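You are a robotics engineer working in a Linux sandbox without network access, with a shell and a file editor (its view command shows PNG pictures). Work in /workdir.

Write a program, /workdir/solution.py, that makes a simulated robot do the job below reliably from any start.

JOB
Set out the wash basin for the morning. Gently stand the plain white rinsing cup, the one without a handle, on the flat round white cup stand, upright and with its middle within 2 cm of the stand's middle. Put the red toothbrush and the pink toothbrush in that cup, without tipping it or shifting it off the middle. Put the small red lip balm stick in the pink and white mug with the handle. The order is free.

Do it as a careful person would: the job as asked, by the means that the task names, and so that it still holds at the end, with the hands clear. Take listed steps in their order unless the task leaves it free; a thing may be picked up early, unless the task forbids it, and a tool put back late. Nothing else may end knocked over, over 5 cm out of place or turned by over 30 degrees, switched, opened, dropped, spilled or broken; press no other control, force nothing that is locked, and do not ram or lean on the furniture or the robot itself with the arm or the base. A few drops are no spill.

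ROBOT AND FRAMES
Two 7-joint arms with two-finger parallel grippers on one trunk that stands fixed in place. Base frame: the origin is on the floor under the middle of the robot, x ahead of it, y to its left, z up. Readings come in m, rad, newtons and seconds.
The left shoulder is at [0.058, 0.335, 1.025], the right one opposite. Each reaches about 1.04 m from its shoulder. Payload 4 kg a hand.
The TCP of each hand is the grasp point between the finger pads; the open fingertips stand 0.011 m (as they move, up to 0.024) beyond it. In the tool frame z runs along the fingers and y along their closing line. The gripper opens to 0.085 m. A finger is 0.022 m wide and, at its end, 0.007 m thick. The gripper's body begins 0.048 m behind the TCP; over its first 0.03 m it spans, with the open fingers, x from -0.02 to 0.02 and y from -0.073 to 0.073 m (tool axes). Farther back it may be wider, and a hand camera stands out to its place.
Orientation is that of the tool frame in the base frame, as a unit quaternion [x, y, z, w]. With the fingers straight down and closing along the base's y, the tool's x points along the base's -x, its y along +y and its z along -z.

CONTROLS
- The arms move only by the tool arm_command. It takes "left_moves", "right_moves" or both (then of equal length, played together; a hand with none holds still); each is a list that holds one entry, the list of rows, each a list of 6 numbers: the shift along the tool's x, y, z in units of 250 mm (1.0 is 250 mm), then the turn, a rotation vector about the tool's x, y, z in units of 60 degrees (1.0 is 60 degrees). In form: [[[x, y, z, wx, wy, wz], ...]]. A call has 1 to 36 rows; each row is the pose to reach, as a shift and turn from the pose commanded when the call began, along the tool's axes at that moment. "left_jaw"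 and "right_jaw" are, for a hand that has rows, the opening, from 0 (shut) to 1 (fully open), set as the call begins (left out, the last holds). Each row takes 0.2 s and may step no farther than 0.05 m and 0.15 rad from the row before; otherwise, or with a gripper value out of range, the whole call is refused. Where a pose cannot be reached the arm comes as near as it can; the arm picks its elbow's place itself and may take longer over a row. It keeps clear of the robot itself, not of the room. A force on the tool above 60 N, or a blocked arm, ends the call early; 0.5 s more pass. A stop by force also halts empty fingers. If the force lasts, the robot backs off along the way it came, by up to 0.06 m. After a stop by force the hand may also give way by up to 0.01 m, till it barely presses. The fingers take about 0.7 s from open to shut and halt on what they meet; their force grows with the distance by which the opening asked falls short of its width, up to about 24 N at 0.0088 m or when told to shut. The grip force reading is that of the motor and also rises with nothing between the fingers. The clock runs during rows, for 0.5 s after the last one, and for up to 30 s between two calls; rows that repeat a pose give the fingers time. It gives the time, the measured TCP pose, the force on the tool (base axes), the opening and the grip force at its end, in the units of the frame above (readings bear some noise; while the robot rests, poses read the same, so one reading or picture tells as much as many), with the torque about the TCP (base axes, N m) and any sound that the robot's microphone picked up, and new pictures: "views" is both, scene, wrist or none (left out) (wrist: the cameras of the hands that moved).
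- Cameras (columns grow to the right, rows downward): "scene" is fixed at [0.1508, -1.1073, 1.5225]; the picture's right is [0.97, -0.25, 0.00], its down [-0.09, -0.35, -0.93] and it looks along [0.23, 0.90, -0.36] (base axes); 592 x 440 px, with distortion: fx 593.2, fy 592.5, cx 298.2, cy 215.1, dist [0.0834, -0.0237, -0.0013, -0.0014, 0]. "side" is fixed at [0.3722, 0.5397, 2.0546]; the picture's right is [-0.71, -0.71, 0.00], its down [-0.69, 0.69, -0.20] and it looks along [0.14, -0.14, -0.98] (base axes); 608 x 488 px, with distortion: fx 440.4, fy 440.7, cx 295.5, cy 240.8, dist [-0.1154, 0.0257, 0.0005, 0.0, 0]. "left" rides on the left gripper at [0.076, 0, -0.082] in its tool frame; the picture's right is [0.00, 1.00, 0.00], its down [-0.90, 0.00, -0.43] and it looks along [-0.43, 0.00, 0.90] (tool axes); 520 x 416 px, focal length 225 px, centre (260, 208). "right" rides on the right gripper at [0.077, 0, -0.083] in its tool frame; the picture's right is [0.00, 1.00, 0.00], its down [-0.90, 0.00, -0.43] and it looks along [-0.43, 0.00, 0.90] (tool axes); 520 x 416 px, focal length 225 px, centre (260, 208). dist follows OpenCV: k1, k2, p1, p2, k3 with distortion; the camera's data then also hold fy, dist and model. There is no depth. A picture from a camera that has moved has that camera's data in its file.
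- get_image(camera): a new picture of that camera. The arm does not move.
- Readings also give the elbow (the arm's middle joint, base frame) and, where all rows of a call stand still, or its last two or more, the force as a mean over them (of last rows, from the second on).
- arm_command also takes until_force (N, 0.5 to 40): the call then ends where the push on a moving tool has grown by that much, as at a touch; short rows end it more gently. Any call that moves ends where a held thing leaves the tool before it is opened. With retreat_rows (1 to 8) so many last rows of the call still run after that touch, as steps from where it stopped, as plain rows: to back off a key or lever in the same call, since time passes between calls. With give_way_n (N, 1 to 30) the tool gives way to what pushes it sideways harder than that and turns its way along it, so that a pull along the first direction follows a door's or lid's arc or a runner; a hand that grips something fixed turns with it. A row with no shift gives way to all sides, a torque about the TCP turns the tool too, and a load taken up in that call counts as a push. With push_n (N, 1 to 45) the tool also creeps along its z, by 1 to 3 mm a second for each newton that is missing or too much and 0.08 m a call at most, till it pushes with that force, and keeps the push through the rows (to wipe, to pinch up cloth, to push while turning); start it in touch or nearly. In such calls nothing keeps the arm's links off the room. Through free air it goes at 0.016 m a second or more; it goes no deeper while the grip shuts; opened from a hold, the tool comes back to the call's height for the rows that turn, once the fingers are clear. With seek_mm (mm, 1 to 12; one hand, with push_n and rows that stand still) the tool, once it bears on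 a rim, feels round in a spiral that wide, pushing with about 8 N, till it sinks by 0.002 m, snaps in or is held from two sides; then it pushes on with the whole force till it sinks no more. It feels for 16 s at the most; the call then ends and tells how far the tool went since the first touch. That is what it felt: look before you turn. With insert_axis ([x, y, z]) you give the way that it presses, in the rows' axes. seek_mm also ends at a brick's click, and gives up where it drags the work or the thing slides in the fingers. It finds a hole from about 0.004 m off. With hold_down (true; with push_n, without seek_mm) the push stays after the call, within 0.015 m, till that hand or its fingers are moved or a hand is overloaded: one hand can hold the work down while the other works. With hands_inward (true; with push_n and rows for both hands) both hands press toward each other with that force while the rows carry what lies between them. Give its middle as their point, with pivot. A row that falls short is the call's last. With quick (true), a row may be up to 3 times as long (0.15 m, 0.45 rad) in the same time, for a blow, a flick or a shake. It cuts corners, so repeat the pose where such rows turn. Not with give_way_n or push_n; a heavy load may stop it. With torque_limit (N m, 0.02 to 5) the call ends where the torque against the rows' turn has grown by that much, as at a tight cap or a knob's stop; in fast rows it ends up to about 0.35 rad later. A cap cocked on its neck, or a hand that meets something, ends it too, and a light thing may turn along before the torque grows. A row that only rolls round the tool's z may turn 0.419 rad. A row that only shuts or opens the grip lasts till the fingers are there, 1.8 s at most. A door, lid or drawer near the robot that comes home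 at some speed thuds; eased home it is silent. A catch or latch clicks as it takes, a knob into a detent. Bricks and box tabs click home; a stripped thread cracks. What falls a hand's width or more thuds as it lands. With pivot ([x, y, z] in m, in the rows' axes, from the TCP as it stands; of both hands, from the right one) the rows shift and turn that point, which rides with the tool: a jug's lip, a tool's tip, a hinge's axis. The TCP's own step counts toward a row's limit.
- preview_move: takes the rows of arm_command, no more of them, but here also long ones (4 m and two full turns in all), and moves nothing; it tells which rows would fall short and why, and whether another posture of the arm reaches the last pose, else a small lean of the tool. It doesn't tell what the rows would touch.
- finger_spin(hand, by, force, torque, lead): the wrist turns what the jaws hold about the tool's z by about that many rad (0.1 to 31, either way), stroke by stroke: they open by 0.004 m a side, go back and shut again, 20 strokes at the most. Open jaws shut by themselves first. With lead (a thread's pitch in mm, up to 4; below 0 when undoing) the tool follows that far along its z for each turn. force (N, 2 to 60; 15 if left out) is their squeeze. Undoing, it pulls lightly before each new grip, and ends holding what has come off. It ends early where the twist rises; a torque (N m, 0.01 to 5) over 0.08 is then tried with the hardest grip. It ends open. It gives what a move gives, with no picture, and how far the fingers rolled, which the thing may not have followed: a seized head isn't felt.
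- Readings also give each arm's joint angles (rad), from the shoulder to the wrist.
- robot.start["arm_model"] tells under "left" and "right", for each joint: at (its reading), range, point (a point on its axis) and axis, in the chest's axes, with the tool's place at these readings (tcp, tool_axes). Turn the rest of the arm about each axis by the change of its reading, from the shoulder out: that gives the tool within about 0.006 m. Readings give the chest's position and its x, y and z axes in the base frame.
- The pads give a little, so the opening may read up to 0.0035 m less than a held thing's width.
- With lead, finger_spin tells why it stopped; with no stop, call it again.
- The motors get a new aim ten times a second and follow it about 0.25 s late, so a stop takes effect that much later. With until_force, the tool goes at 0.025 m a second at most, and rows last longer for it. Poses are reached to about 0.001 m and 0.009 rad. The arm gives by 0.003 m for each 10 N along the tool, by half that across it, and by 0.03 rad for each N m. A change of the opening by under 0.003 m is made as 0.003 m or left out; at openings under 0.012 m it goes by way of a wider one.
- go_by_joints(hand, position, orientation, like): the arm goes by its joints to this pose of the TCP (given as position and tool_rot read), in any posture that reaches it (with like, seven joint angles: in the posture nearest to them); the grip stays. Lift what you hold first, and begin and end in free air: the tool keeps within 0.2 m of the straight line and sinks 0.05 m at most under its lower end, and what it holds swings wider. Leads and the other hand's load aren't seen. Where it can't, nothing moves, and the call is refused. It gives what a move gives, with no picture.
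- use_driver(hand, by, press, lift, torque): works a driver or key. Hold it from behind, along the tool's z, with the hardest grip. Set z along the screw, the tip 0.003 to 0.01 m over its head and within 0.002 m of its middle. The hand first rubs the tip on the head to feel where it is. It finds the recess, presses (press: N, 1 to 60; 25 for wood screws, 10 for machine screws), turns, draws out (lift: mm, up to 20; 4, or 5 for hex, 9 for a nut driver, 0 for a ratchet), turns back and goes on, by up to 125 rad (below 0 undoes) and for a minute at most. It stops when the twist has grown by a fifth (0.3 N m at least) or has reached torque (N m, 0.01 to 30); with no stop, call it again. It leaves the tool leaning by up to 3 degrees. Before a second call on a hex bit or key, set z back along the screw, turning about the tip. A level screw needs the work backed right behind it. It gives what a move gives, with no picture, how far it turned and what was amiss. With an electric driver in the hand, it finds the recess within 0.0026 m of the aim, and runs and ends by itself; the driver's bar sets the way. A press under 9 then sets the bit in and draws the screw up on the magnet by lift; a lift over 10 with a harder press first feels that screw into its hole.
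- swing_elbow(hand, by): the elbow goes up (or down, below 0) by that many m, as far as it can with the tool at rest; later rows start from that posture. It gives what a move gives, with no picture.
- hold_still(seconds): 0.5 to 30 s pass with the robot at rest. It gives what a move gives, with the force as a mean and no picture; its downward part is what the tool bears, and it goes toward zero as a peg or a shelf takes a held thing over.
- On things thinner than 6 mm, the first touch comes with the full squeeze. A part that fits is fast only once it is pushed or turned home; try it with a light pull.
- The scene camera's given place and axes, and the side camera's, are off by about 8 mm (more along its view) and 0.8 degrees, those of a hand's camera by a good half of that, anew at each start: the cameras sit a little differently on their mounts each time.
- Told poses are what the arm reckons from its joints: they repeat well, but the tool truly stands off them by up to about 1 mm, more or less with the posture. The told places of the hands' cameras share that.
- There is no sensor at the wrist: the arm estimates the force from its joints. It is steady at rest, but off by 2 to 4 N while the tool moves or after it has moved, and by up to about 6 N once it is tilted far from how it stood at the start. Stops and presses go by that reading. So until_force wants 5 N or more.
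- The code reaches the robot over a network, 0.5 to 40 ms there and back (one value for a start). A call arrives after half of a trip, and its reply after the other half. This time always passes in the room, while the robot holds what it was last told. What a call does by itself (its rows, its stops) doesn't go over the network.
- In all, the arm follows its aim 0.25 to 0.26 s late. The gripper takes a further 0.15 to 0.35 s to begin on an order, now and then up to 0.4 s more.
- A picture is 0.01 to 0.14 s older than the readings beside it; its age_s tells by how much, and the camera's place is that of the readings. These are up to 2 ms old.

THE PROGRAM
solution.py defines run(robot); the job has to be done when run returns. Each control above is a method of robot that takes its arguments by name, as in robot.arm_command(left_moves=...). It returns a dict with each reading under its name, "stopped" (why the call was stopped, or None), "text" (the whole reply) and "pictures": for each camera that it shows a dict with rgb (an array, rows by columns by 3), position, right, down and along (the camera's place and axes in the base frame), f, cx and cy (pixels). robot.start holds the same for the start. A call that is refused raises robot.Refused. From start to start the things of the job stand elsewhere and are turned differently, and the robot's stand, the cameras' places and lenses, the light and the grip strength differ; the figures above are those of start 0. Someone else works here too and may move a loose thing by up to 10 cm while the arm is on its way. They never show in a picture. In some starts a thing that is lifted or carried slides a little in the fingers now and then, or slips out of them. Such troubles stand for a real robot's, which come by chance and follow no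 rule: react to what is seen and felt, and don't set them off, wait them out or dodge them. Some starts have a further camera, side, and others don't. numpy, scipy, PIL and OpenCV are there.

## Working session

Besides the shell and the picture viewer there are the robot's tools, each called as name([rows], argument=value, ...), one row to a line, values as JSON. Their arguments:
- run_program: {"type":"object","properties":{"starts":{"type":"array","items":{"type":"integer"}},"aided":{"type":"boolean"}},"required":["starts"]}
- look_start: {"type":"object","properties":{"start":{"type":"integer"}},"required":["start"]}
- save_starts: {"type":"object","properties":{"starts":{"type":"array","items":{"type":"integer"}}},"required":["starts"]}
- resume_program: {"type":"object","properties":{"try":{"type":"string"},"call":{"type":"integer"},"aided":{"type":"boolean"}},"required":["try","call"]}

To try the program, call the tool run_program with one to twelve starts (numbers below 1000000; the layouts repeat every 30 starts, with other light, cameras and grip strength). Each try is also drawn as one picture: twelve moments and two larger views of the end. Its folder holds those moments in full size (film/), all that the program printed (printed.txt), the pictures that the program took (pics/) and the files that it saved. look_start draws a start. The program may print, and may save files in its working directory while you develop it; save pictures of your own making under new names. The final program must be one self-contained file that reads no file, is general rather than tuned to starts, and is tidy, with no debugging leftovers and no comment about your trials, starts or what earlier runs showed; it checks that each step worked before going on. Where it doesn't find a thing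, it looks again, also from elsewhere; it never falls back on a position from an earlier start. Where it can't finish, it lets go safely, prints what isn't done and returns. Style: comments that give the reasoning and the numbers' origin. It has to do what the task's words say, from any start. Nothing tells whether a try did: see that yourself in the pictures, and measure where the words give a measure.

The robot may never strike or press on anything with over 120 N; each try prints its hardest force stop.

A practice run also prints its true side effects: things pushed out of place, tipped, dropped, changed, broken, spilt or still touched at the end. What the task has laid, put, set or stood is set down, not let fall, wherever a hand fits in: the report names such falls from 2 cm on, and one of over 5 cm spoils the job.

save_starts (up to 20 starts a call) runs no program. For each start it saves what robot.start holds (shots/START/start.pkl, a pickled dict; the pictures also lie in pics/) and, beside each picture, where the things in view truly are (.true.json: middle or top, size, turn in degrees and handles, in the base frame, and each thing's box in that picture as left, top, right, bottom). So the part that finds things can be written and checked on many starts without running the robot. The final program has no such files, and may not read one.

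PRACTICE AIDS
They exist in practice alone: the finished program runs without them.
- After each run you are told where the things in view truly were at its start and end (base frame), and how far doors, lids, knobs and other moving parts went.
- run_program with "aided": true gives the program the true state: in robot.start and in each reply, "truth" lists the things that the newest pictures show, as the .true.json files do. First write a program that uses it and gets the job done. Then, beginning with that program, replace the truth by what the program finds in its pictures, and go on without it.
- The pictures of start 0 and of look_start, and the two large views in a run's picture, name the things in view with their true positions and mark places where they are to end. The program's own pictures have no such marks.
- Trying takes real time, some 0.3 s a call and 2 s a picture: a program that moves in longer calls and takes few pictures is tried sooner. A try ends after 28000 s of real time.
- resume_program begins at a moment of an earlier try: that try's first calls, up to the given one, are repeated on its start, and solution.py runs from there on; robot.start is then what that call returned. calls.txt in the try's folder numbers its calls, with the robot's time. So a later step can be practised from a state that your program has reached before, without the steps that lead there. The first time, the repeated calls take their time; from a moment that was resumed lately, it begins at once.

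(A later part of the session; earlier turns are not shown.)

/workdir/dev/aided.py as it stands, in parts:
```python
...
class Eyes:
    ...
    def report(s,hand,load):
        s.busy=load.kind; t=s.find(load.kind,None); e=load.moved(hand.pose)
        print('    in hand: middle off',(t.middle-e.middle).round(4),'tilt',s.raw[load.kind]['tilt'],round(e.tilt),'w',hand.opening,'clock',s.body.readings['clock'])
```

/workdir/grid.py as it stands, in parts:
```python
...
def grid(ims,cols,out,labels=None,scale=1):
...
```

run_program(starts=[32,36,37,38,39,41,44,50], aided=true)

```text
start 32: the program ran to its end; ended at 187 s after 124 calls; force stops 0; side effects: none; picture: runs/008_start32/film.png
truly, at the start (base frame, m): rinsing cup middle [0.99, 0.134, 0.833], turned -45.0 degrees; cup stand middle [0.838, 0.137, 0.796], turned 35.0 degrees; toothbrush middle [0.973, 0.23, 0.885], turned 55.0 degrees; toothbrush middle [0.966, 0.323, 0.875], turned -45.0 degrees; lip balm stick middle [0.457, 0.795, 0.824], turned 79.0 degrees; gargling mug middle [0.359, 0.599, 0.82], turned -143.0 degrees
truly, at the end (base frame, m): rinsing cup middle [0.858, 0.135, 0.845], turned -50.0 degrees; cup stand middle [0.838, 0.137, 0.796], turned 35.0 degrees; toothbrush middle [0.884, 0.119, 0.887], turned 58.0 degrees; toothbrush middle [0.875, 0.137, 0.878], turned -39.0 degrees; lip balm stick middle [0.368, 0.606, 0.828], turned -176.0 degrees; gargling mug middle [0.359, 0.599, 0.82], turned -143.0 degrees; mirror heater switch middle [0.654, 0.764, 1.179], turned to -10.0 degrees (shut -10.0, open 10.0); soap bar middle [0.614, 0.755, 0.802], turned -25.0 degrees; mirror light switch middle [0.654, 0.764, 1.214], turned to -10.0 degrees (shut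 -10.0, open 10.0); baby oil bottle middle [0.615, 0.868, 1.19], turned -46.0 degrees; skin milk bottle middle [0.578, 0.913, 1.188], turned -48.0 degrees; washer lint filter middle [0.193, 0.91, 0.999], turned -45.0 degrees; tissue box middle [0.049, 0.801, 1.038], turned -31.0 degrees; flat tray middle [0.045, 0.805, 1.043], turned -31.0 degrees; washer power button middle [-0.012, 0.613, 0.98], slid to -0.0 (shut 0.0, open 0.003); drain knob middle [0.839, 0.627, 0.878], slid to -0.0 (shut 0.0, open 0.024)
truly, parts that move: mirror heater switch turns from -10 (shut) to 10 (open) degrees: -10 at the start, -10 to -10 on the way, -10 at the end; mirror light switch turns from -10 (shut) to 10 (open) degrees: -10 at the start, -10 to -10 on the way, -10 at the end; drain knob slides from 0 (shut) to 24 (open) mm: -0 at the start, -0 to -0 on the way, -0 at the end; pop-up plug slides from 0 (shut) to 12 (open) mm: 12 at the start, 12 to 12 on the way, 12 at the end; basin tap turns from 0 (shut) to 28 (open) degrees: -0 at the start, -0 to -0 on the way, -0 at the end; washer power button slides from 0 (shut) to 3 (open) mm: -0 at the start, -0 to -0 on the way, -0 at the end; washer start button slides from 0 (shut) to 3 (open) mm: -0 at the start, -0 to -0 on the way, -0 at the end
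  ** MOVED pink toothbrush [0.966, 0.323, 0.875] -> {'name': 'toothbrush', 'centre': [0.966, 0.319, 0.876], 'size': [0.01, 0.017, 0.155], 'yaw': -27.0
  ** MOVED rinsing cup [0.843, 0.142, 0.845] -> {'name': 'rinsing cup', 'centre': [0.858, 0.135, 0.845], 'size': [0.074, 0.07, 0.085], 'yaw': -51.0, '
  ** MOVED red toothbrush [0.869, 0.132, 0.882] -> {'name': 'toothbrush', 'centre': [0.885, 0.121, 0.886], 'size': [0.01, 0.017, 0.175], 'yaw': 58.0,
real s 461 cpu s 8

start 36: the program ran to its end; ended at 181 s after 122 calls; force stops 0; side effects: none; picture: runs/008_start36/film.png
truly, at the start (base frame, m): rinsing cup middle [0.874, 0.218, 0.833], turned -39.0 degrees; cup stand middle [0.779, 0.173, 0.796], turned -45.0 degrees; toothbrush middle [0.902, 0.301, 0.885], turned 55.0 degrees; toothbrush middle [0.896, 0.393, 0.875], turned -45.0 degrees; lip balm stick middle [0.324, 0.788, 0.824], turned 7.0 degrees; gargling mug middle [0.379, 0.857, 0.82], turned -63.0 degrees; hand towel middle [0.809, 0.073, 1.028], its own corners [[0.826, 0.132, 0.791], [0.757, 0.028, 0.771], [0.763, 0.021, 0.836], [0.862, 0.108, 0.842]], 5% lying open
truly, at the end (base frame, m): rinsing cup middle [0.785, 0.166, 0.845], turned -35.0 degrees; cup stand middle [0.779, 0.173, 0.796], turned -45.0 degrees; toothbrush middle [0.808, 0.182, 0.893], turned 42.0 degrees; toothbrush middle [0.766, 0.143, 0.883], turned -48.0 degrees; lip balm stick middle [0.374, 0.868, 0.828], turned 6.0 degrees; gargling mug middle [0.379, 0.857, 0.82], turned -63.0 degrees; mirror heater switch middle [0.583, 0.835, 1.179], turned to -10.0 degrees (shut -10.0, open 10.0); soap bar middle [0.543, 0.826, 0.802], turned -25.0 degrees; mirror light switch middle [0.583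, 0.835, 1.214], turned to -10.0 degrees (shut -10.0, open 10.0); washer lint filter middle [0.122, 0.981, 0.999], turned -45.0 degrees; tissue box middle [-0.022, 0.872, 1.038], turned -31.0 degrees; flat tray middle [-0.025, 0.876, 1.043], turned -31.0 degrees; drain knob middle [0.769, 0.698, 0.878], slid to -0.0 (shut 0.0, open 0.024); rolled hand towel middle [0.616, -0.657, 0.875], turned -41.0 degrees
truly, parts that move: mirror heater switch turns from -10 (shut) to 10 (open) degrees: -10 at the start, -10 to -10 on the way, -10 at the end; mirror light switch turns from -10 (shut) to 10 (open) degrees: -10 at the start, -10 to -10 on the way, -10 at the end; drain knob slides from 0 (shut) to 24 (open) mm: -0 at the start, -0 to -0 on the way, -0 at the end; pop-up plug slides from 0 (shut) to 12 (open) mm: 12 at the start, 12 to 12 on the way, 12 at the end; basin tap turns from 0 (shut) to 28 (open) degrees: -0 at the start, -0 to -0 on the way, -0 at the end; right vanity door turns from 0 (shut) to 86 (open) degrees: 0 at the start, 0 to 0 on the way, 0 at the end
  ** MOVED pink toothbrush [0.896, 0.393, 0.875] -> {'name': 'toothbrush', 'centre': [0.895, 0.388, 0.876], 'size': [0.01, 0.017, 0.155], 'yaw': -44.0
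  ** MOVED pink toothbrush [0.895, 0.388, 0.876] -> {'name': 'toothbrush', 'centre': [0.918, 0.363, 0.875], 'size': [0.01, 0.017, 0.155], 'yaw': 20.0,
real s 462 cpu s 9

start 37: the program ran to its end; ended at 187 s after 124 calls; force stops 0; side effects: none; picture: runs/008_start37/film.png
truly, at the start (base frame, m): rinsing cup middle [0.932, 0.116, 0.833], turned -137.0 degrees; cup stand middle [0.779, 0.102, 0.796], turned -45.0 degrees; toothbrush middle [0.902, 0.23, 0.885], turned 55.0 degrees; toothbrush middle [0.896, 0.323, 0.875], turned -45.0 degrees; lip balm stick middle [0.384, 0.697, 0.824], turned -125.0 degrees; gargling mug middle [0.302, 0.732, 0.82], turned -69.0 degrees; rolled hand towel middle [0.616, -0.728, 0.875], turned -41.0 degrees; hot towel cabinet door middle [0.801, -0.687, 0.993], turned to 0.0 degrees (shut 0.0, open 100.0); rolled hand towel middle [0.661, -0.767, 0.875], turned -41.0 degrees; bamboo tray middle [0.661, -0.767, 0.859], turned -41.0 degrees; hot towel cabinet middle [0.877, -0.608, 0.965], turned -45.0 degrees; rolled hand towel middle [0.706, -0.807, 0.875], turned -41.0 degrees; mirror heater switch middle [0.583, 0.764, 1.179], turned to -10.0 degrees (shut -10.0, open 10.0); mirror light switch middle [0.583, 0.764, 1.214], turned to -10.0 degrees (shut -10.0, open 10.0)
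truly, at the end (base frame, m): rinsing cup middle [0.786, 0.097, 0.845], turned -134.0 degrees; cup stand middle [0.779, 0.102, 0.796], turned -45.0 degrees; toothbrush middle [0.81, 0.103, 0.883], turned 28.0 degrees; toothbrush middle [0.797, 0.073, 0.883], turned -50.0 degrees; lip balm stick middle [0.299, 0.745, 0.828], turned -54.0 degrees; gargling mug middle [0.302, 0.732, 0.82], turned -69.0 degrees; mirror heater switch middle [0.583, 0.764, 1.179], turned to -10.0 degrees (shut -10.0, open 10.0); soap bar middle [0.543, 0.755, 0.802], turned -25.0 degrees; rolled hand towel middle [0.616, -0.728, 0.875], turned -41.0 degrees; mirror light switch middle [0.583, 0.764, 1.214], turned to -10.0 degrees (shut -10.0, open 10.0); baby oil bottle middle [0.545, 0.868, 1.19], turned -46.0 degrees; hot towel cabinet door middle [0.801, -0.687, 0.993], turned to 0.0 degrees (shut 0.0, open 100.0); skin milk bottle middle [0.507, 0.913, 1.188], turned -48.0 degrees; washer lint filter middle [0.122, 0.91, 0.999], turned -45.0 degrees; rolled hand towel middle [0.661, -0.767, 0.875], turned -41.0 degrees; bamboo tray middle [0.661, -0.767, 0.859], turned -41.0 degrees
truly, parts that move: hot towel cabinet door turns from 0 (shut) to 100 (open) degrees: 0 at the start, 0 to 0 on the way, 0 at the end; mirror heater switch turns from -10 (shut) to 10 (open) degrees: -10 at the start, -10 to -10 on the way, -10 at the end; mirror light switch turns from -10 (shut) to 10 (open) degrees: -10 at the start, -10 to -10 on the way, -10 at the end; drain knob slides from 0 (shut) to 24 (open) mm: -0 at the start, -0 to -0 on the way, -0 at the end; basin tap turns from 0 (shut) to 28 (open) degrees: -0 at the start, -0 to -0 on the way, -0 at the end; pop-up plug slides from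 0 (shut) to 12 (open) mm: 12 at the start, 12 to 12 on the way, 12 at the end; washer power button slides from 0 (shut) to 3 (open) mm: -0 at the start, -0 to -0 on the way, -0 at the end
real s 494 cpu s 8

start 38: the program ran to its end; ended at 176 s after 117 calls; force stops 0; side effects: none; picture: runs/008_start38/film.png
truly, at the start (base frame, m): rinsing cup middle [0.919, 0.134, 0.833], turned -45.0 degrees; cup stand middle [0.779, 0.102, 0.796], turned -45.0 degrees; toothbrush middle [0.902, 0.23, 0.885], turned 55.0 degrees; toothbrush middle [0.896, 0.323, 0.875], turned -45.0 degrees; lip balm stick middle [0.47, 0.855, 0.824], turned -63.0 degrees; gargling mug middle [0.37, 0.73, 0.82], turned 111.0 degrees; mirror heater switch middle [0.583, 0.764, 1.179], turned to -10.0 degrees (shut -10.0, open 10.0); mirror light switch middle [0.583, 0.764, 1.214], turned to -10.0 degrees (shut -10.0, open 10.0); rolled hand towel middle [0.616, -0.728, 0.875], turned -41.0 degrees; hot towel cabinet door middle [0.801, -0.687, 0.993], turned to 0.0 degrees (shut 0.0, open 100.0); rolled hand towel middle [0.661, -0.767, 0.875], turned -41.0 degrees; soap bar middle [0.543, 0.755, 0.802], turned -25.0 degrees; bamboo tray middle [0.661, -0.767, 0.859], turned -41.0 degrees; hot towel cabinet middle [0.877, -0.608, 0.965], turned -45.0 degrees; left mirror door middle [0.471, 0.851, 1.429], turned to 12.6 degrees (shut 0.0, open 100.0); drain knob middle [0.769, 0.627, 0.878], slid to -0.0 (shut 0.0, open 0.024)
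truly, at the end (base frame, m): rinsing cup middle [0.785, 0.096, 0.845], turned -53.0 degrees; cup stand middle [0.779, 0.102, 0.796], turned -45.0 degrees; toothbrush middle [0.814, 0.095, 0.892], turned 35.0 degrees; toothbrush middle [0.76, 0.081, 0.882], turned -59.0 degrees; lip balm stick middle [0.374, 0.718, 0.828], turned -52.0 degrees; gargling mug middle [0.37, 0.73, 0.82], turned 111.0 degrees; mirror heater switch middle [0.583, 0.764, 1.179], turned to -10.0 degrees (shut -10.0, open 10.0); soap bar middle [0.543, 0.755, 0.802], turned -25.0 degrees; mirror light switch middle [0.583, 0.764, 1.214], turned to -10.0 degrees (shut -10.0, open 10.0); rolled hand towel middle [0.616, -0.728, 0.875], turned -41.0 degrees; hot towel cabinet door middle [0.801, -0.687, 0.993], turned to 0.0 degrees (shut 0.0, open 100.0); washer lint filter middle [0.122, 0.91, 0.999], turned -45.0 degrees; rolled hand towel middle [0.661, -0.767, 0.875], turned -41.0 degrees; bamboo tray middle [0.661, -0.767, 0.859], turned -41.0 degrees; tissue box middle [-0.022, 0.801, 1.038], turned -31.0 degrees; flat tray middle [-0.025, 0.805, 1.043], turned -31.0 degrees
truly, parts that move: mirror heater switch turns from -10 (shut) to 10 (open) degrees: -10 at the start, -10 to -10 on the way, -10 at the end; mirror light switch turns from -10 (shut) to 10 (open) degrees: -10 at the start, -10 to -10 on the way, -10 at the end; hot towel cabinet door turns from 0 (shut) to 100 (open) degrees: 0 at the start, 0 to 0 on the way, 0 at the end; left mirror door turns from 0 (shut) to 100 (open) degrees: 12.6 at the start, 12.6 to 12.6 on the way, 12.6 at the end; drain knob slides from 0 (shut) to 24 (open) mm: -0 at the start, -0 to -0 on the way, -0 at the end; pop-up plug slides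 from 0 (shut) to 12 (open) mm: 12 at the start, 12 to 12 on the way, 12 at the end; basin tap turns from 0 (shut) to 28 (open) degrees: -0 at the start, -0 to -0 on the way, -0 at the end
  ** MOVED pink toothbrush [0.896, 0.323, 0.875] -> {'name': 'toothbrush', 'centre': [0.895, 0.319, 0.876], 'size': [0.01, 0.017, 0.155], 'yaw': -46.0
real s 479 cpu s 10

start 39: the program ran to its end; ended at 201 s after 131 calls; force stops 0; side effects: none; picture: runs/008_start39/film.png
truly, at the start (base frame, m): rinsing cup middle [0.926, 0.121, 0.833], turned -166.0 degrees; cup stand middle [0.779, 0.102, 0.796], turned -45.0 degrees; toothbrush middle [0.902, 0.23, 0.885], turned 55.0 degrees; toothbrush middle [0.895, 0.323, 0.875], turned -45.0 degrees; lip balm stick middle [0.358, 0.638, 0.824], turned -101.0 degrees; gargling mug middle [0.245, 0.689, 0.82], turned -80.0 degrees; mirror heater switch middle [0.583, 0.765, 1.179], turned to -10.0 degrees (shut -10.0, open 10.0); hand towel middle [0.809, 0.002, 1.028], its own corners [[0.826, 0.062, 0.791], [0.757, -0.043, 0.771], [0.763, -0.049, 0.836], [0.862, 0.037, 0.842]], 5% lying open; mirror light switch middle [0.583, 0.765, 1.214], turned to -10.0 degrees (shut -10.0, open 10.0)
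truly, at the end (base frame, m): rinsing cup middle [0.785, 0.096, 0.845], turned -161.0 degrees; cup stand middle [0.779, 0.102, 0.796], turned -45.0 degrees; toothbrush middle [0.812, 0.107, 0.893], turned 48.0 degrees; toothbrush middle [0.765, 0.073, 0.882], turned -47.0 degrees; lip balm stick middle [0.243, 0.701, 0.828], turned -8.0 degrees; gargling mug middle [0.245, 0.689, 0.82], turned -80.0 degrees; mirror heater switch middle [0.583, 0.765, 1.179], turned to -10.0 degrees (shut -10.0, open 10.0); soap bar middle [0.543, 0.755, 0.802], turned -25.0 degrees; mirror light switch middle [0.583, 0.765, 1.214], turned to -10.0 degrees (shut -10.0, open 10.0); washer lint filter middle [0.122, 0.91, 0.999], turned -45.0 degrees; tissue box middle [-0.022, 0.801, 1.038], turned -31.0 degrees; flat tray middle [-0.026, 0.805, 1.043], turned -31.0 degrees; washer power button middle [-0.083, 0.613, 0.98], slid to -0.0 (shut 0.0, open 0.003); drain knob middle [0.768, 0.628, 0.878], slid to -0.0 (shut 0.0, open 0.024)
truly, parts that move: mirror heater switch turns from -10 (shut) to 10 (open) degrees: -10 at the start, -10 to -10 on the way, -10 at the end; mirror light switch turns from -10 (shut) to 10 (open) degrees: -10 at the start, -10 to -10 on the way, -10 at the end; drain knob slides from 0 (shut) to 24 (open) mm: -0 at the start, -0 to -0 on the way, -0 at the end; basin tap turns from 0 (shut) to 28 (open) degrees: -0 at the start, -0 to -0 on the way, -0 at the end; pop-up plug slides from 0 (shut) to 12 (open) mm: 12 at the start, 12 to 12 on the way, 12 at the end; right vanity door turns from 0 (shut) to 86 (open) degrees: 0 at the start, 0 to 0 on the way, 0 at the end; washer power button slides from 0 (shut) to 3 (open) mm: -0 at the start, -0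 to -0 on the way, -0 at the end; washer start button slides from 0 (shut) to 3 (open) mm: -0 at the start, -0 to -0 on the way, -0 at the end
real s 502 cpu s 9

start 41: the program ran to its end; ended at 174 s after 119 calls; force stops 0; side effects: none; picture: runs/008_start41/film.png
truly, at the start (base frame, m): rinsing cup middle [0.695, -0.605, 0.833], turned -90.0 degrees; cup stand middle [0.573, -0.528, 0.796], turned -90.0 degrees; toothbrush middle [0.751, -0.525, 0.885], turned 10.0 degrees; toothbrush middle [0.811, -0.455, 0.875], turned -90.0 degrees; lip balm stick middle [0.672, 0.209, 0.824], turned -53.0 degrees; gargling mug middle [0.765, 0.224, 0.82], turned -110.0 degrees; hand towel middle [0.523, -0.62, 1.028], its own corners [[0.577, -0.591, 0.791], [0.455, -0.616, 0.771], [0.455, -0.625, 0.836], [0.586, -0.633, 0.842]], 5% lying open; mirror heater switch middle [0.903, 0.078, 1.179], turned to -10.0 degrees (shut -10.0, open 10.0); mirror light switch middle [0.903, 0.078, 1.214], turned to -10.0 degrees (shut -10.0, open 10.0); soap bar middle [0.868, 0.1, 0.802], turned -70.0 degrees
truly, at the end (base frame, m): rinsing cup middle [0.574, -0.538, 0.845], turned -77.0 degrees; cup stand middle [0.573, -0.529, 0.796], turned -90.0 degrees; toothbrush middle [0.595, -0.552, 0.883], turned -23.0 degrees; toothbrush middle [0.585, -0.517, 0.884], turned -49.0 degrees; lip balm stick middle [0.769, 0.235, 0.828], turned -57.0 degrees; gargling mug middle [0.765, 0.224, 0.82], turned -110.0 degrees; mirror heater switch middle [0.903, 0.078, 1.179], turned to -10.0 degrees (shut -10.0, open 10.0); hand towel middle [0.523, -0.62, 1.028], its own corners [[0.577, -0.591, 0.791], [0.455, -0.616, 0.771], [0.454, -0.624, 0.837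], [0.584, -0.632, 0.841]], 5% lying open; soap bar middle [0.868, 0.1, 0.802], turned -70.0 degrees; mirror light switch middle [0.903, 0.078, 1.214], turned to -10.0 degrees (shut -10.0, open 10.0); washer lint filter middle [0.68, 0.507, 0.999], turned -90.0 degrees; tissue box middle [0.501, 0.532, 1.038], turned -76.0 degrees; flat tray middle [0.501, 0.537, 1.043], turned -76.0 degrees; washer power button middle [0.324, 0.442, 0.98], slid to -0.0 (shut 0.0, open 0.003); drain knob middle [0.937, -0.15, 0.878], slid to -0.0 (shut 0.0, open 0.024)
truly, parts that move: mirror heater switch turns from -10 (shut) to 10 (open) degrees: -10 at the start, -10 to -10 on the way, -10 at the end; mirror light switch turns from -10 (shut) to 10 (open) degrees: -10 at the start, -10 to -10 on the way, -10 at the end; washer power button slides from 0 (shut) to 3 (open) mm: -0 at the start, -0 to -0 on the way, -0 at the end; washer start button slides from 0 (shut) to 3 (open) mm: -0 at the start, -0 to -0 on the way, -0 at the end; washer course button slides from 0 (shut) to 3 (open) mm: -0 at the start, -0 to -0 on the way, -0 at the end; washer dry button slides from 0 (shut) to 3 (open) mm: -0 at the start, -0 to -0 on the way, -0 at the end; basin tap turns from 0 (shut) to 28 (open) degrees: -0 at the start, -0 to -0 on the way, -0 at the end; drain knob slides from 0 (shut) to 24 (open) mm: -0 at the start, -0 to -0 on the way, -0 at the end
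  ** MOVED red toothbrush [0.595, -0.547, 0.883] -> {'name': 'toothbrush', 'centre': [0.595, -0.552, 0.883], 'size': [0.01, 0.017, 0.175], 'yaw': -23.
real s 496 cpu s 9

start 44: the program ran to its end; ended at 183 s after 121 calls; force stops 0; side effects: none; picture: runs/008_start44/film.png
truly, at the start (base frame, m): rinsing cup middle [0.919, 0.205, 0.833], turned -45.0 degrees; cup stand middle [0.768, 0.198, 0.796], turned 55.0 degrees; toothbrush middle [0.902, 0.301, 0.885], turned 55.0 degrees; toothbrush middle [0.895, 0.394, 0.875], turned -45.0 degrees; lip balm stick middle [0.408, 0.91, 0.824], turned -93.0 degrees; gargling mug middle [0.309, 0.841, 0.82], turned 9.0 degrees; hand towel middle [0.809, 0.073, 1.028], its own corners [[0.826, 0.132, 0.791], [0.757, 0.028, 0.771], [0.763, 0.021, 0.836], [0.862, 0.108, 0.842]], 5% lying open
truly, at the end (base frame, m): rinsing cup middle [0.773, 0.205, 0.845], turned -42.0 degrees; cup stand middle [0.768, 0.198, 0.796], turned 55.0 degrees; toothbrush middle [0.796, 0.191, 0.882], turned 66.0 degrees; toothbrush middle [0.79, 0.218, 0.884], turned -4.0 degrees; lip balm stick middle [0.297, 0.84, 0.828], turned -82.0 degrees; gargling mug middle [0.309, 0.841, 0.82], turned 9.0 degrees; mirror heater switch middle [0.583, 0.835, 1.179], turned to -10.0 degrees (shut -10.0, open 10.0); soap bar middle [0.543, 0.826, 0.802], turned -25.0 degrees; mirror light switch middle [0.583, 0.835, 1.214], turned to -10.0 degrees (shut -10.0, open 10.0); skin milk bottle middle [0.507, 0.984, 1.188], turned -48.0 degrees; washer lint filter middle [0.122, 0.981, 0.999], turned -45.0 degrees; face lotion bottle middle [0.471, 1.023, 1.195], turned -46.0 degrees; skin milk bottle middle [0.545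, 1.023, 1.188], turned -44.0 degrees; tissue box middle [-0.022, 0.872, 1.038], turned -31.0 degrees; flat tray middle [-0.026, 0.876, 1.043], turned -31.0 degrees; face lotion flip cap middle [0.47, 1.022, 1.266], turned to -0.0 degrees (shut 0.0, open 150.0)
truly, parts that move: mirror heater switch turns from -10 (shut) to 10 (open) degrees: -10 at the start, -10 to -10 on the way, -10 at the end; mirror light switch turns from -10 (shut) to 10 (open) degrees: -10 at the start, -10 to -10 on the way, -10 at the end; drain knob slides from 0 (shut) to 24 (open) mm: -0 at the start, -0 to -0 on the way, -0 at the end; basin tap turns from 0 (shut) to 28 (open) degrees: -0 at the start, -0 to -0 on the way, -0 at the end; pop-up plug slides from 0 (shut) to 12 (open) mm: 12 at the start, 12 to 12 on the way, 12 at the end; washer power button slides from 0 (shut) to 3 (open) mm: -0 at the start, -0 to -0 on the way, -0 at the end; face lotion flip cap turns from 0 (shut) to 150 (open) degrees: -0 at the start, -0 to -0 on the way, -0 at the end; skin milk flip cap turns from 0 (shut) to 150 (open) degrees: -0 at the start, -0 to -0 on the way, -0 at the end
  ** MOVED pink toothbrush [0.895, 0.394, 0.875] -> {'name': 'toothbrush', 'centre': [0.895, 0.39, 0.876], 'size': [0.01, 0.017, 0.155], 'yaw': -23.0,
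  ** MOVED red toothbrush [0.798, 0.195, 0.882] -> {'name': 'toothbrush', 'centre': [0.796, 0.191, 0.882], 'size': [0.01, 0.017, 0.175], 'yaw': 66.0,
real s 506 cpu s 9

start 50: the program ran to its end; ended at 182 s after 121 calls; force stops 0; side effects: none; picture: runs/008_start50/film.png
truly, at the start (base frame, m): rinsing cup middle [0.795, -0.505, 0.833], turned -90.0 degrees; cup stand middle [0.671, -0.414, 0.796], turned 159.0 degrees; toothbrush middle [0.851, -0.426, 0.885], turned 10.0 degrees; toothbrush middle [0.911, -0.355, 0.875], turned -90.0 degrees; lip balm stick middle [0.871, 0.42, 0.824], turned -3.0 degrees; gargling mug middle [0.988, 0.311, 0.82], turned -176.0 degrees; hand towel middle [0.623, -0.521, 1.028], its own corners [[0.677, -0.491, 0.791], [0.555, -0.516, 0.771], [0.555, -0.525, 0.836], [0.686, -0.533, 0.842]], 5% lying open; hot towel cabinet door middle [0.13, -1.002, 0.993], turned to 0.0 degrees (shut 0.0, open 100.0); hot towel cabinet middle [0.24, -1.0, 0.965], turned -90.0 degrees
truly, at the end (base frame, m): rinsing cup middle [0.659, -0.409, 0.845], turned -62.0 degrees; cup stand middle [0.671, -0.413, 0.796], turned 159.0 degrees; toothbrush middle [0.687, -0.407, 0.891], turned 14.0 degrees; toothbrush middle [0.63, -0.414, 0.882], turned -79.0 degrees; lip balm stick middle [0.995, 0.309, 0.828], turned -46.0 degrees; gargling mug middle [0.983, 0.309, 0.82], turned -174.0 degrees; hand towel middle [0.623, -0.521, 1.028], its own corners [[0.677, -0.491, 0.791], [0.555, -0.516, 0.771], [0.555, -0.525, 0.836], [0.686, -0.533, 0.842]], 5% lying open; mirror heater switch middle [1.003, 0.178, 1.179], turned to -10.0 degrees (shut -10.0, open 10.0); soap bar middle [0.968, 0.2, 0.802], turned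 -70.0 degrees; mirror light switch middle [1.003, 0.178, 1.214], turned to -10.0 degrees (shut -10.0, open 10.0); skin milk bottle middle [1.054, 0.337, 1.188], turned -93.0 degrees; washer lint filter middle [0.78, 0.607, 0.999], turned -90.0 degrees; face lotion bottle middle [1.056, 0.39, 1.195], turned -91.0 degrees; skin milk bottle middle [1.109, 0.337, 1.188], turned -89.0 degrees; tissue box middle [0.601, 0.632, 1.038], turned -76.0 degrees; flat tray middle [0.602, 0.637, 1.043], turned -76.0 degrees
truly, parts that move: hot towel cabinet door turns from 0 (shut) to 100 (open) degrees: 0 at the start, 0 to 0 on the way, 0 at the end; washer power button slides from 0 (shut) to 3 (open) mm: -0 at the start, -0 to -0 on the way, -0 at the end; washer start button slides from 0 (shut) to 3 (open) mm: -0 at the start, -0 to -0 on the way, -0 at the end; basin tap turns from 0 (shut) to 28 (open) degrees: -0 at the start, -0 to -0 on the way, -0 at the end; drain knob slides from 0 (shut) to 24 (open) mm: -0 at the start, -0 to -0 on the way, -0 at the end; mirror heater switch turns from -10 (shut) to 10 (open) degrees: -10 at the start, -10 to -10 on the way, -10 at the end; mirror light switch turns from -10 (shut) to 10 (open) degrees: -10 at the start, -10 to -10 on the way, -10 at the end; face lotion flip cap turns from 0 (shut) to 150 (open) degrees: -0 at the start, -0 to -0 on the way, -0 at the end
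  ** MOVED mug [0.988, 0.311, 0.82] -> {'name': 'gargling mug', 'centre': [0.983, 0.309, 0.82], 'size': [0.095, 0.07, 0.06], 'yaw': -174.0, 'tilt': 0,
real s 471 cpu s 11
```

```bash
cd /workdir; f(){ grep -v "travel\|now Thing" runs/008_start$1/debug.txt | sed "s/stopped in row.*got//; s/in hand: middle off//; s/'name': //; s/'size': [^]]*], //" | cut -c1-150; }; echo == 32; f 32 | sed -n '/grasp pink/,/grasp lip/p' | head -24; echo == 36; f 36 | sed -n '/grasp pink/,/grasp lip/p' | head -14; echo == 50; f 50 | sed -n '/grasp lip/,$p'; grep -h "in hand" runs/008*/debug.txt | awk -F'[][]' '{split($2,a," "); d=sqrt(a[1]^2+a[2]^2+a[3]^2); if(d>0.0052) print}' | head -20
```

```text
== 32
  grasp pink toothbrush: worth 0.0060 gap 0.0090 heading -70 pitch 38 opening 0.024
  gripped 0.0099 26.8 [0.  1.6 1. ] None
  ** MOVED pink toothbrush [0.966, 0.323, 0.875] -> {'toothbrush', 'centre': [0.966, 0.319, 0.876], 'yaw': -27.0, 'tilt': 4, 'foot_top_z': [0.798, 0.9
    tilted {'toothbrush', 'centre': [0.966, 0.319, 0.876], 'yaw': -27.0, 'tilt': 4, 'foot_top_z': [0.798, 0.954]}
     [-0.0028 -0.0028  0.001 ] tilt 4 0 w 0.0099 clock 104.7
  lift None 0.0099
    tilted {'toothbrush', 'centre': [0.966, 0.319, 0.945], 'yaw': -26.0, 'tilt': 4, 'foot_top_z': [0.867, 1.022]}
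     [-0.0036 -0.0027  0.001 ] tilt 4 0 w 0.0099 clock 107.5
  place pink toothbrush: worth -0.0026 gap -0.0016 heading -60 lean 0
    tilted {'toothbrush', 'centre': [0.851, 0.145, 0.979], 'yaw': -16.0, 'tilt': 4, 'foot_top_z': [0.902, 1.057]}
     [-0.0029 -0.003   0.0002] tilt 4 0 w 0.0099 clock 111.7
  down None
  ** MOVED rinsing cup [0.843, 0.142, 0.845] -> {'rinsing cup', 'centre': [0.858, 0.135, 0.845], 'yaw': -51.0, 'tilt': 0, 'foot_top_z': [0.802, 0.887]
  ** MOVED red toothbrush [0.869, 0.132, 0.882] -> {'toothbrush', 'centre': [0.885, 0.121, 0.886], 'yaw': 58.0, 'tilt': 26, 'foot_top_z': [0.803, 0.96
    tilted {'toothbrush', 'centre': [0.851, 0.146, 0.896], 'yaw': -16.0, 'tilt': 4, 'foot_top_z': [0.819, 0.974]}
     [-0.0025 -0.0027  0.0002] tilt 4 0 w 0.0099 clock 114.8
  touch  [-0.0001 -0.0002 -0.0013] [-0.1  0.   3.6]
    tilted {'toothbrush', 'centre': [0.861, 0.155, 0.884], 'yaw': -17.0, 'tilt': 12, 'foot_top_z': [0.806, 0.961]}
     [-0.0024 -0.0037  0.0014] tilt 12 10 w 0.0099 clock 120.2
    tilted {'toothbrush', 'centre': [0.875, 0.137, 0.878], 'yaw': -39.0, 'tilt': 28, 'foot_top_z': [0.806, 0.95]}
    tilted {'toothbrush', 'centre': [0.884, 0.119, 0.887], 'yaw': 58.0, 'tilt': 24, 'foot_top_z': [0.803, 0.97]}
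    tilted {'toothbrush', 'centre': [0.875, 0.137, 0.878], 'yaw': -39.0, 'tilt': 28, 'foot_top_z': [0.806, 0.95]}
  grasp lip balm: worth 0.0135 gap 0.0408 heading 35 pitch 55 opening 0.05
== 36
  grasp pink toothbrush: worth 0.0056 gap 0.0065 heading -55 pitch 38 opening 0.04
  gripped 0.0156 43.4 [-1.1 -2.5 -0.5] None
  ** MOVED pink toothbrush [0.896, 0.393, 0.875] -> {'toothbrush', 'centre': [0.895, 0.388, 0.876], 'yaw': -44.0, 'tilt': 4, 'foot_top_z': [0.798, 0.9
  ** MOVED pink toothbrush [0.895, 0.388, 0.876] -> {'toothbrush', 'centre': [0.918, 0.363, 0.875], 'yaw': 20.0, 'tilt': 6, 'foot_top_z': [0.797, 0.95
    tilted {'toothbrush', 'centre': [0.918, 0.363, 0.875], 'yaw': 20.0, 'tilt': 6, 'foot_top_z': [0.797, 0.953]}
     [-0.0057 -0.0368  0.    ] tilt 6 0 w 0.0156 clock 97.2
  lift None 0.0156
    tilted {'toothbrush', 'centre': [0.918, 0.363, 0.875], 'yaw': 20.0, 'tilt': 6, 'foot_top_z': [0.797, 0.953]}
     [-0.0054 -0.0375 -0.068 ] tilt 6 0 w 0.0156 clock 99.9
  place pink toothbrush: worth 0.0073 gap 0.0104 heading -60 lean -180
    tilted {'toothbrush', 'centre': [0.918, 0.363, 0.875], 'yaw': 20.0, 'tilt': 6, 'foot_top_z': [0.797, 0.953]}
     [ 0.2434  0.0446 -0.1032] tilt 6 0 w 0.0156 clock 106.5
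  down None
    tilted {'toothbrush', 'centre': [0.918, 0.363, 0.875], 'yaw': 20.0, 'tilt': 6, 'foot_top_z': [0.797, 0.953]}
== 50
  grasp lip balm: worth 0.0035 gap 0.0054 heading 65 pitch 35 opening 0.05
  gripped 0.0167 40.0 [-2.5 -1.7 -0.2] None
     [0. 0. 0.] tilt 0 0 w 0.0167 clock 157.5
  lift None 0.0167
     [0.     0.     0.0002] tilt 0 0 w 0.0167 clock 158.9
  place lip balm: worth 0.0010 gap 0.0013 heading 20 lean -157
     [ 0.0004 -0.0007  0.0006] tilt 0 0 w 0.0167 clock 162.9
  down None
     [ 0.0003 -0.0007 -0.    ] tilt 0 0 w 0.0167 clock 165.5
  touch None [ 0.0004 -0.0006  0.0002] [0.  1.2 4.5]
     [ 0.0002 -0.0006 -0.0003] tilt 0 0 w 0.0167 clock 170.2
  ** MOVED mug [0.988, 0.311, 0.82] -> {'gargling mug', 'centre': [0.983, 0.309, 0.82], 'yaw': -174.0, 'tilt': 0, 'foot_top_z': [0.79, 0.85]} clock 17
    in hand: middle off [-0.0057 -0.0368  0.    ] tilt 6 0 w 0.0156 clock 97.2
    in hand: middle off [-0.0054 -0.0375 -0.068 ] tilt 6 0 w 0.0156 clock 99.9
    in hand: middle off [ 0.2434  0.0446 -0.1032] tilt 6 0 w 0.0156 clock 106.5
    in hand: middle off [ 0.2438  0.0445 -0.0205] tilt 6 0 w 0.0156 clock 109.6
    in hand: middle off [ 0.2573  0.0443 -0.0077] tilt 6 10 w 0.0151 clock 114.5
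```

```bash
cd /workdir && cat > logs.py <<'E'
import sys,pickle,glob,numpy as np,cv2
sys.path.insert(0,'/workdir/dev')
def runs(pat='*'): return sorted(f[:-8] for f in glob.glob(f'/workdir/runs/{pat}/log.pkl'))
def load(run):
    L=pickle.load(open(run+'/log.pkl','rb'))
    for n,a,r in L:
        for p in r.get('pictures',{}).values(): p['rgb']=cv2.imdecode(p['rgb'],1)
    return L
def shots(L):
    "(call index, camera, picture, readings, truth)"
    out=[]; rd=L[0][2]
    for i,(n,a,r) in enumerate(L):
        if 'left_position' in r: rd=r
        if n=='get_image':
            (c,p),=r['pictures'].items(); out.append((i,c,p,rd,r.get('truth')))
    return out
E
python3 - <<'E'
import logs,grid
L=logs.load('runs/008_start32'); S=logs.shots(L)
print(len(S),[k for k in L[S[0][0]][2]],[k for k in S[0][2]])
sel=[15,16,17,18,19,25,26,27,28,29,30,31,38,39,40,41]
grid.grid([S[k][2]['rgb'][:,:,::-1][100:,100:420] for k in sel],4,'v/a.png',[f'{k}/{S[k][0]}' for k in sel],1.2)
E
```

```text
46 ['stopped', 'text', 'taken', 'truth', 'pictures'] ['position', 'right', 'down', 'along', 'f', 'cx', 'cy', 'age_s', 'rgb']
```

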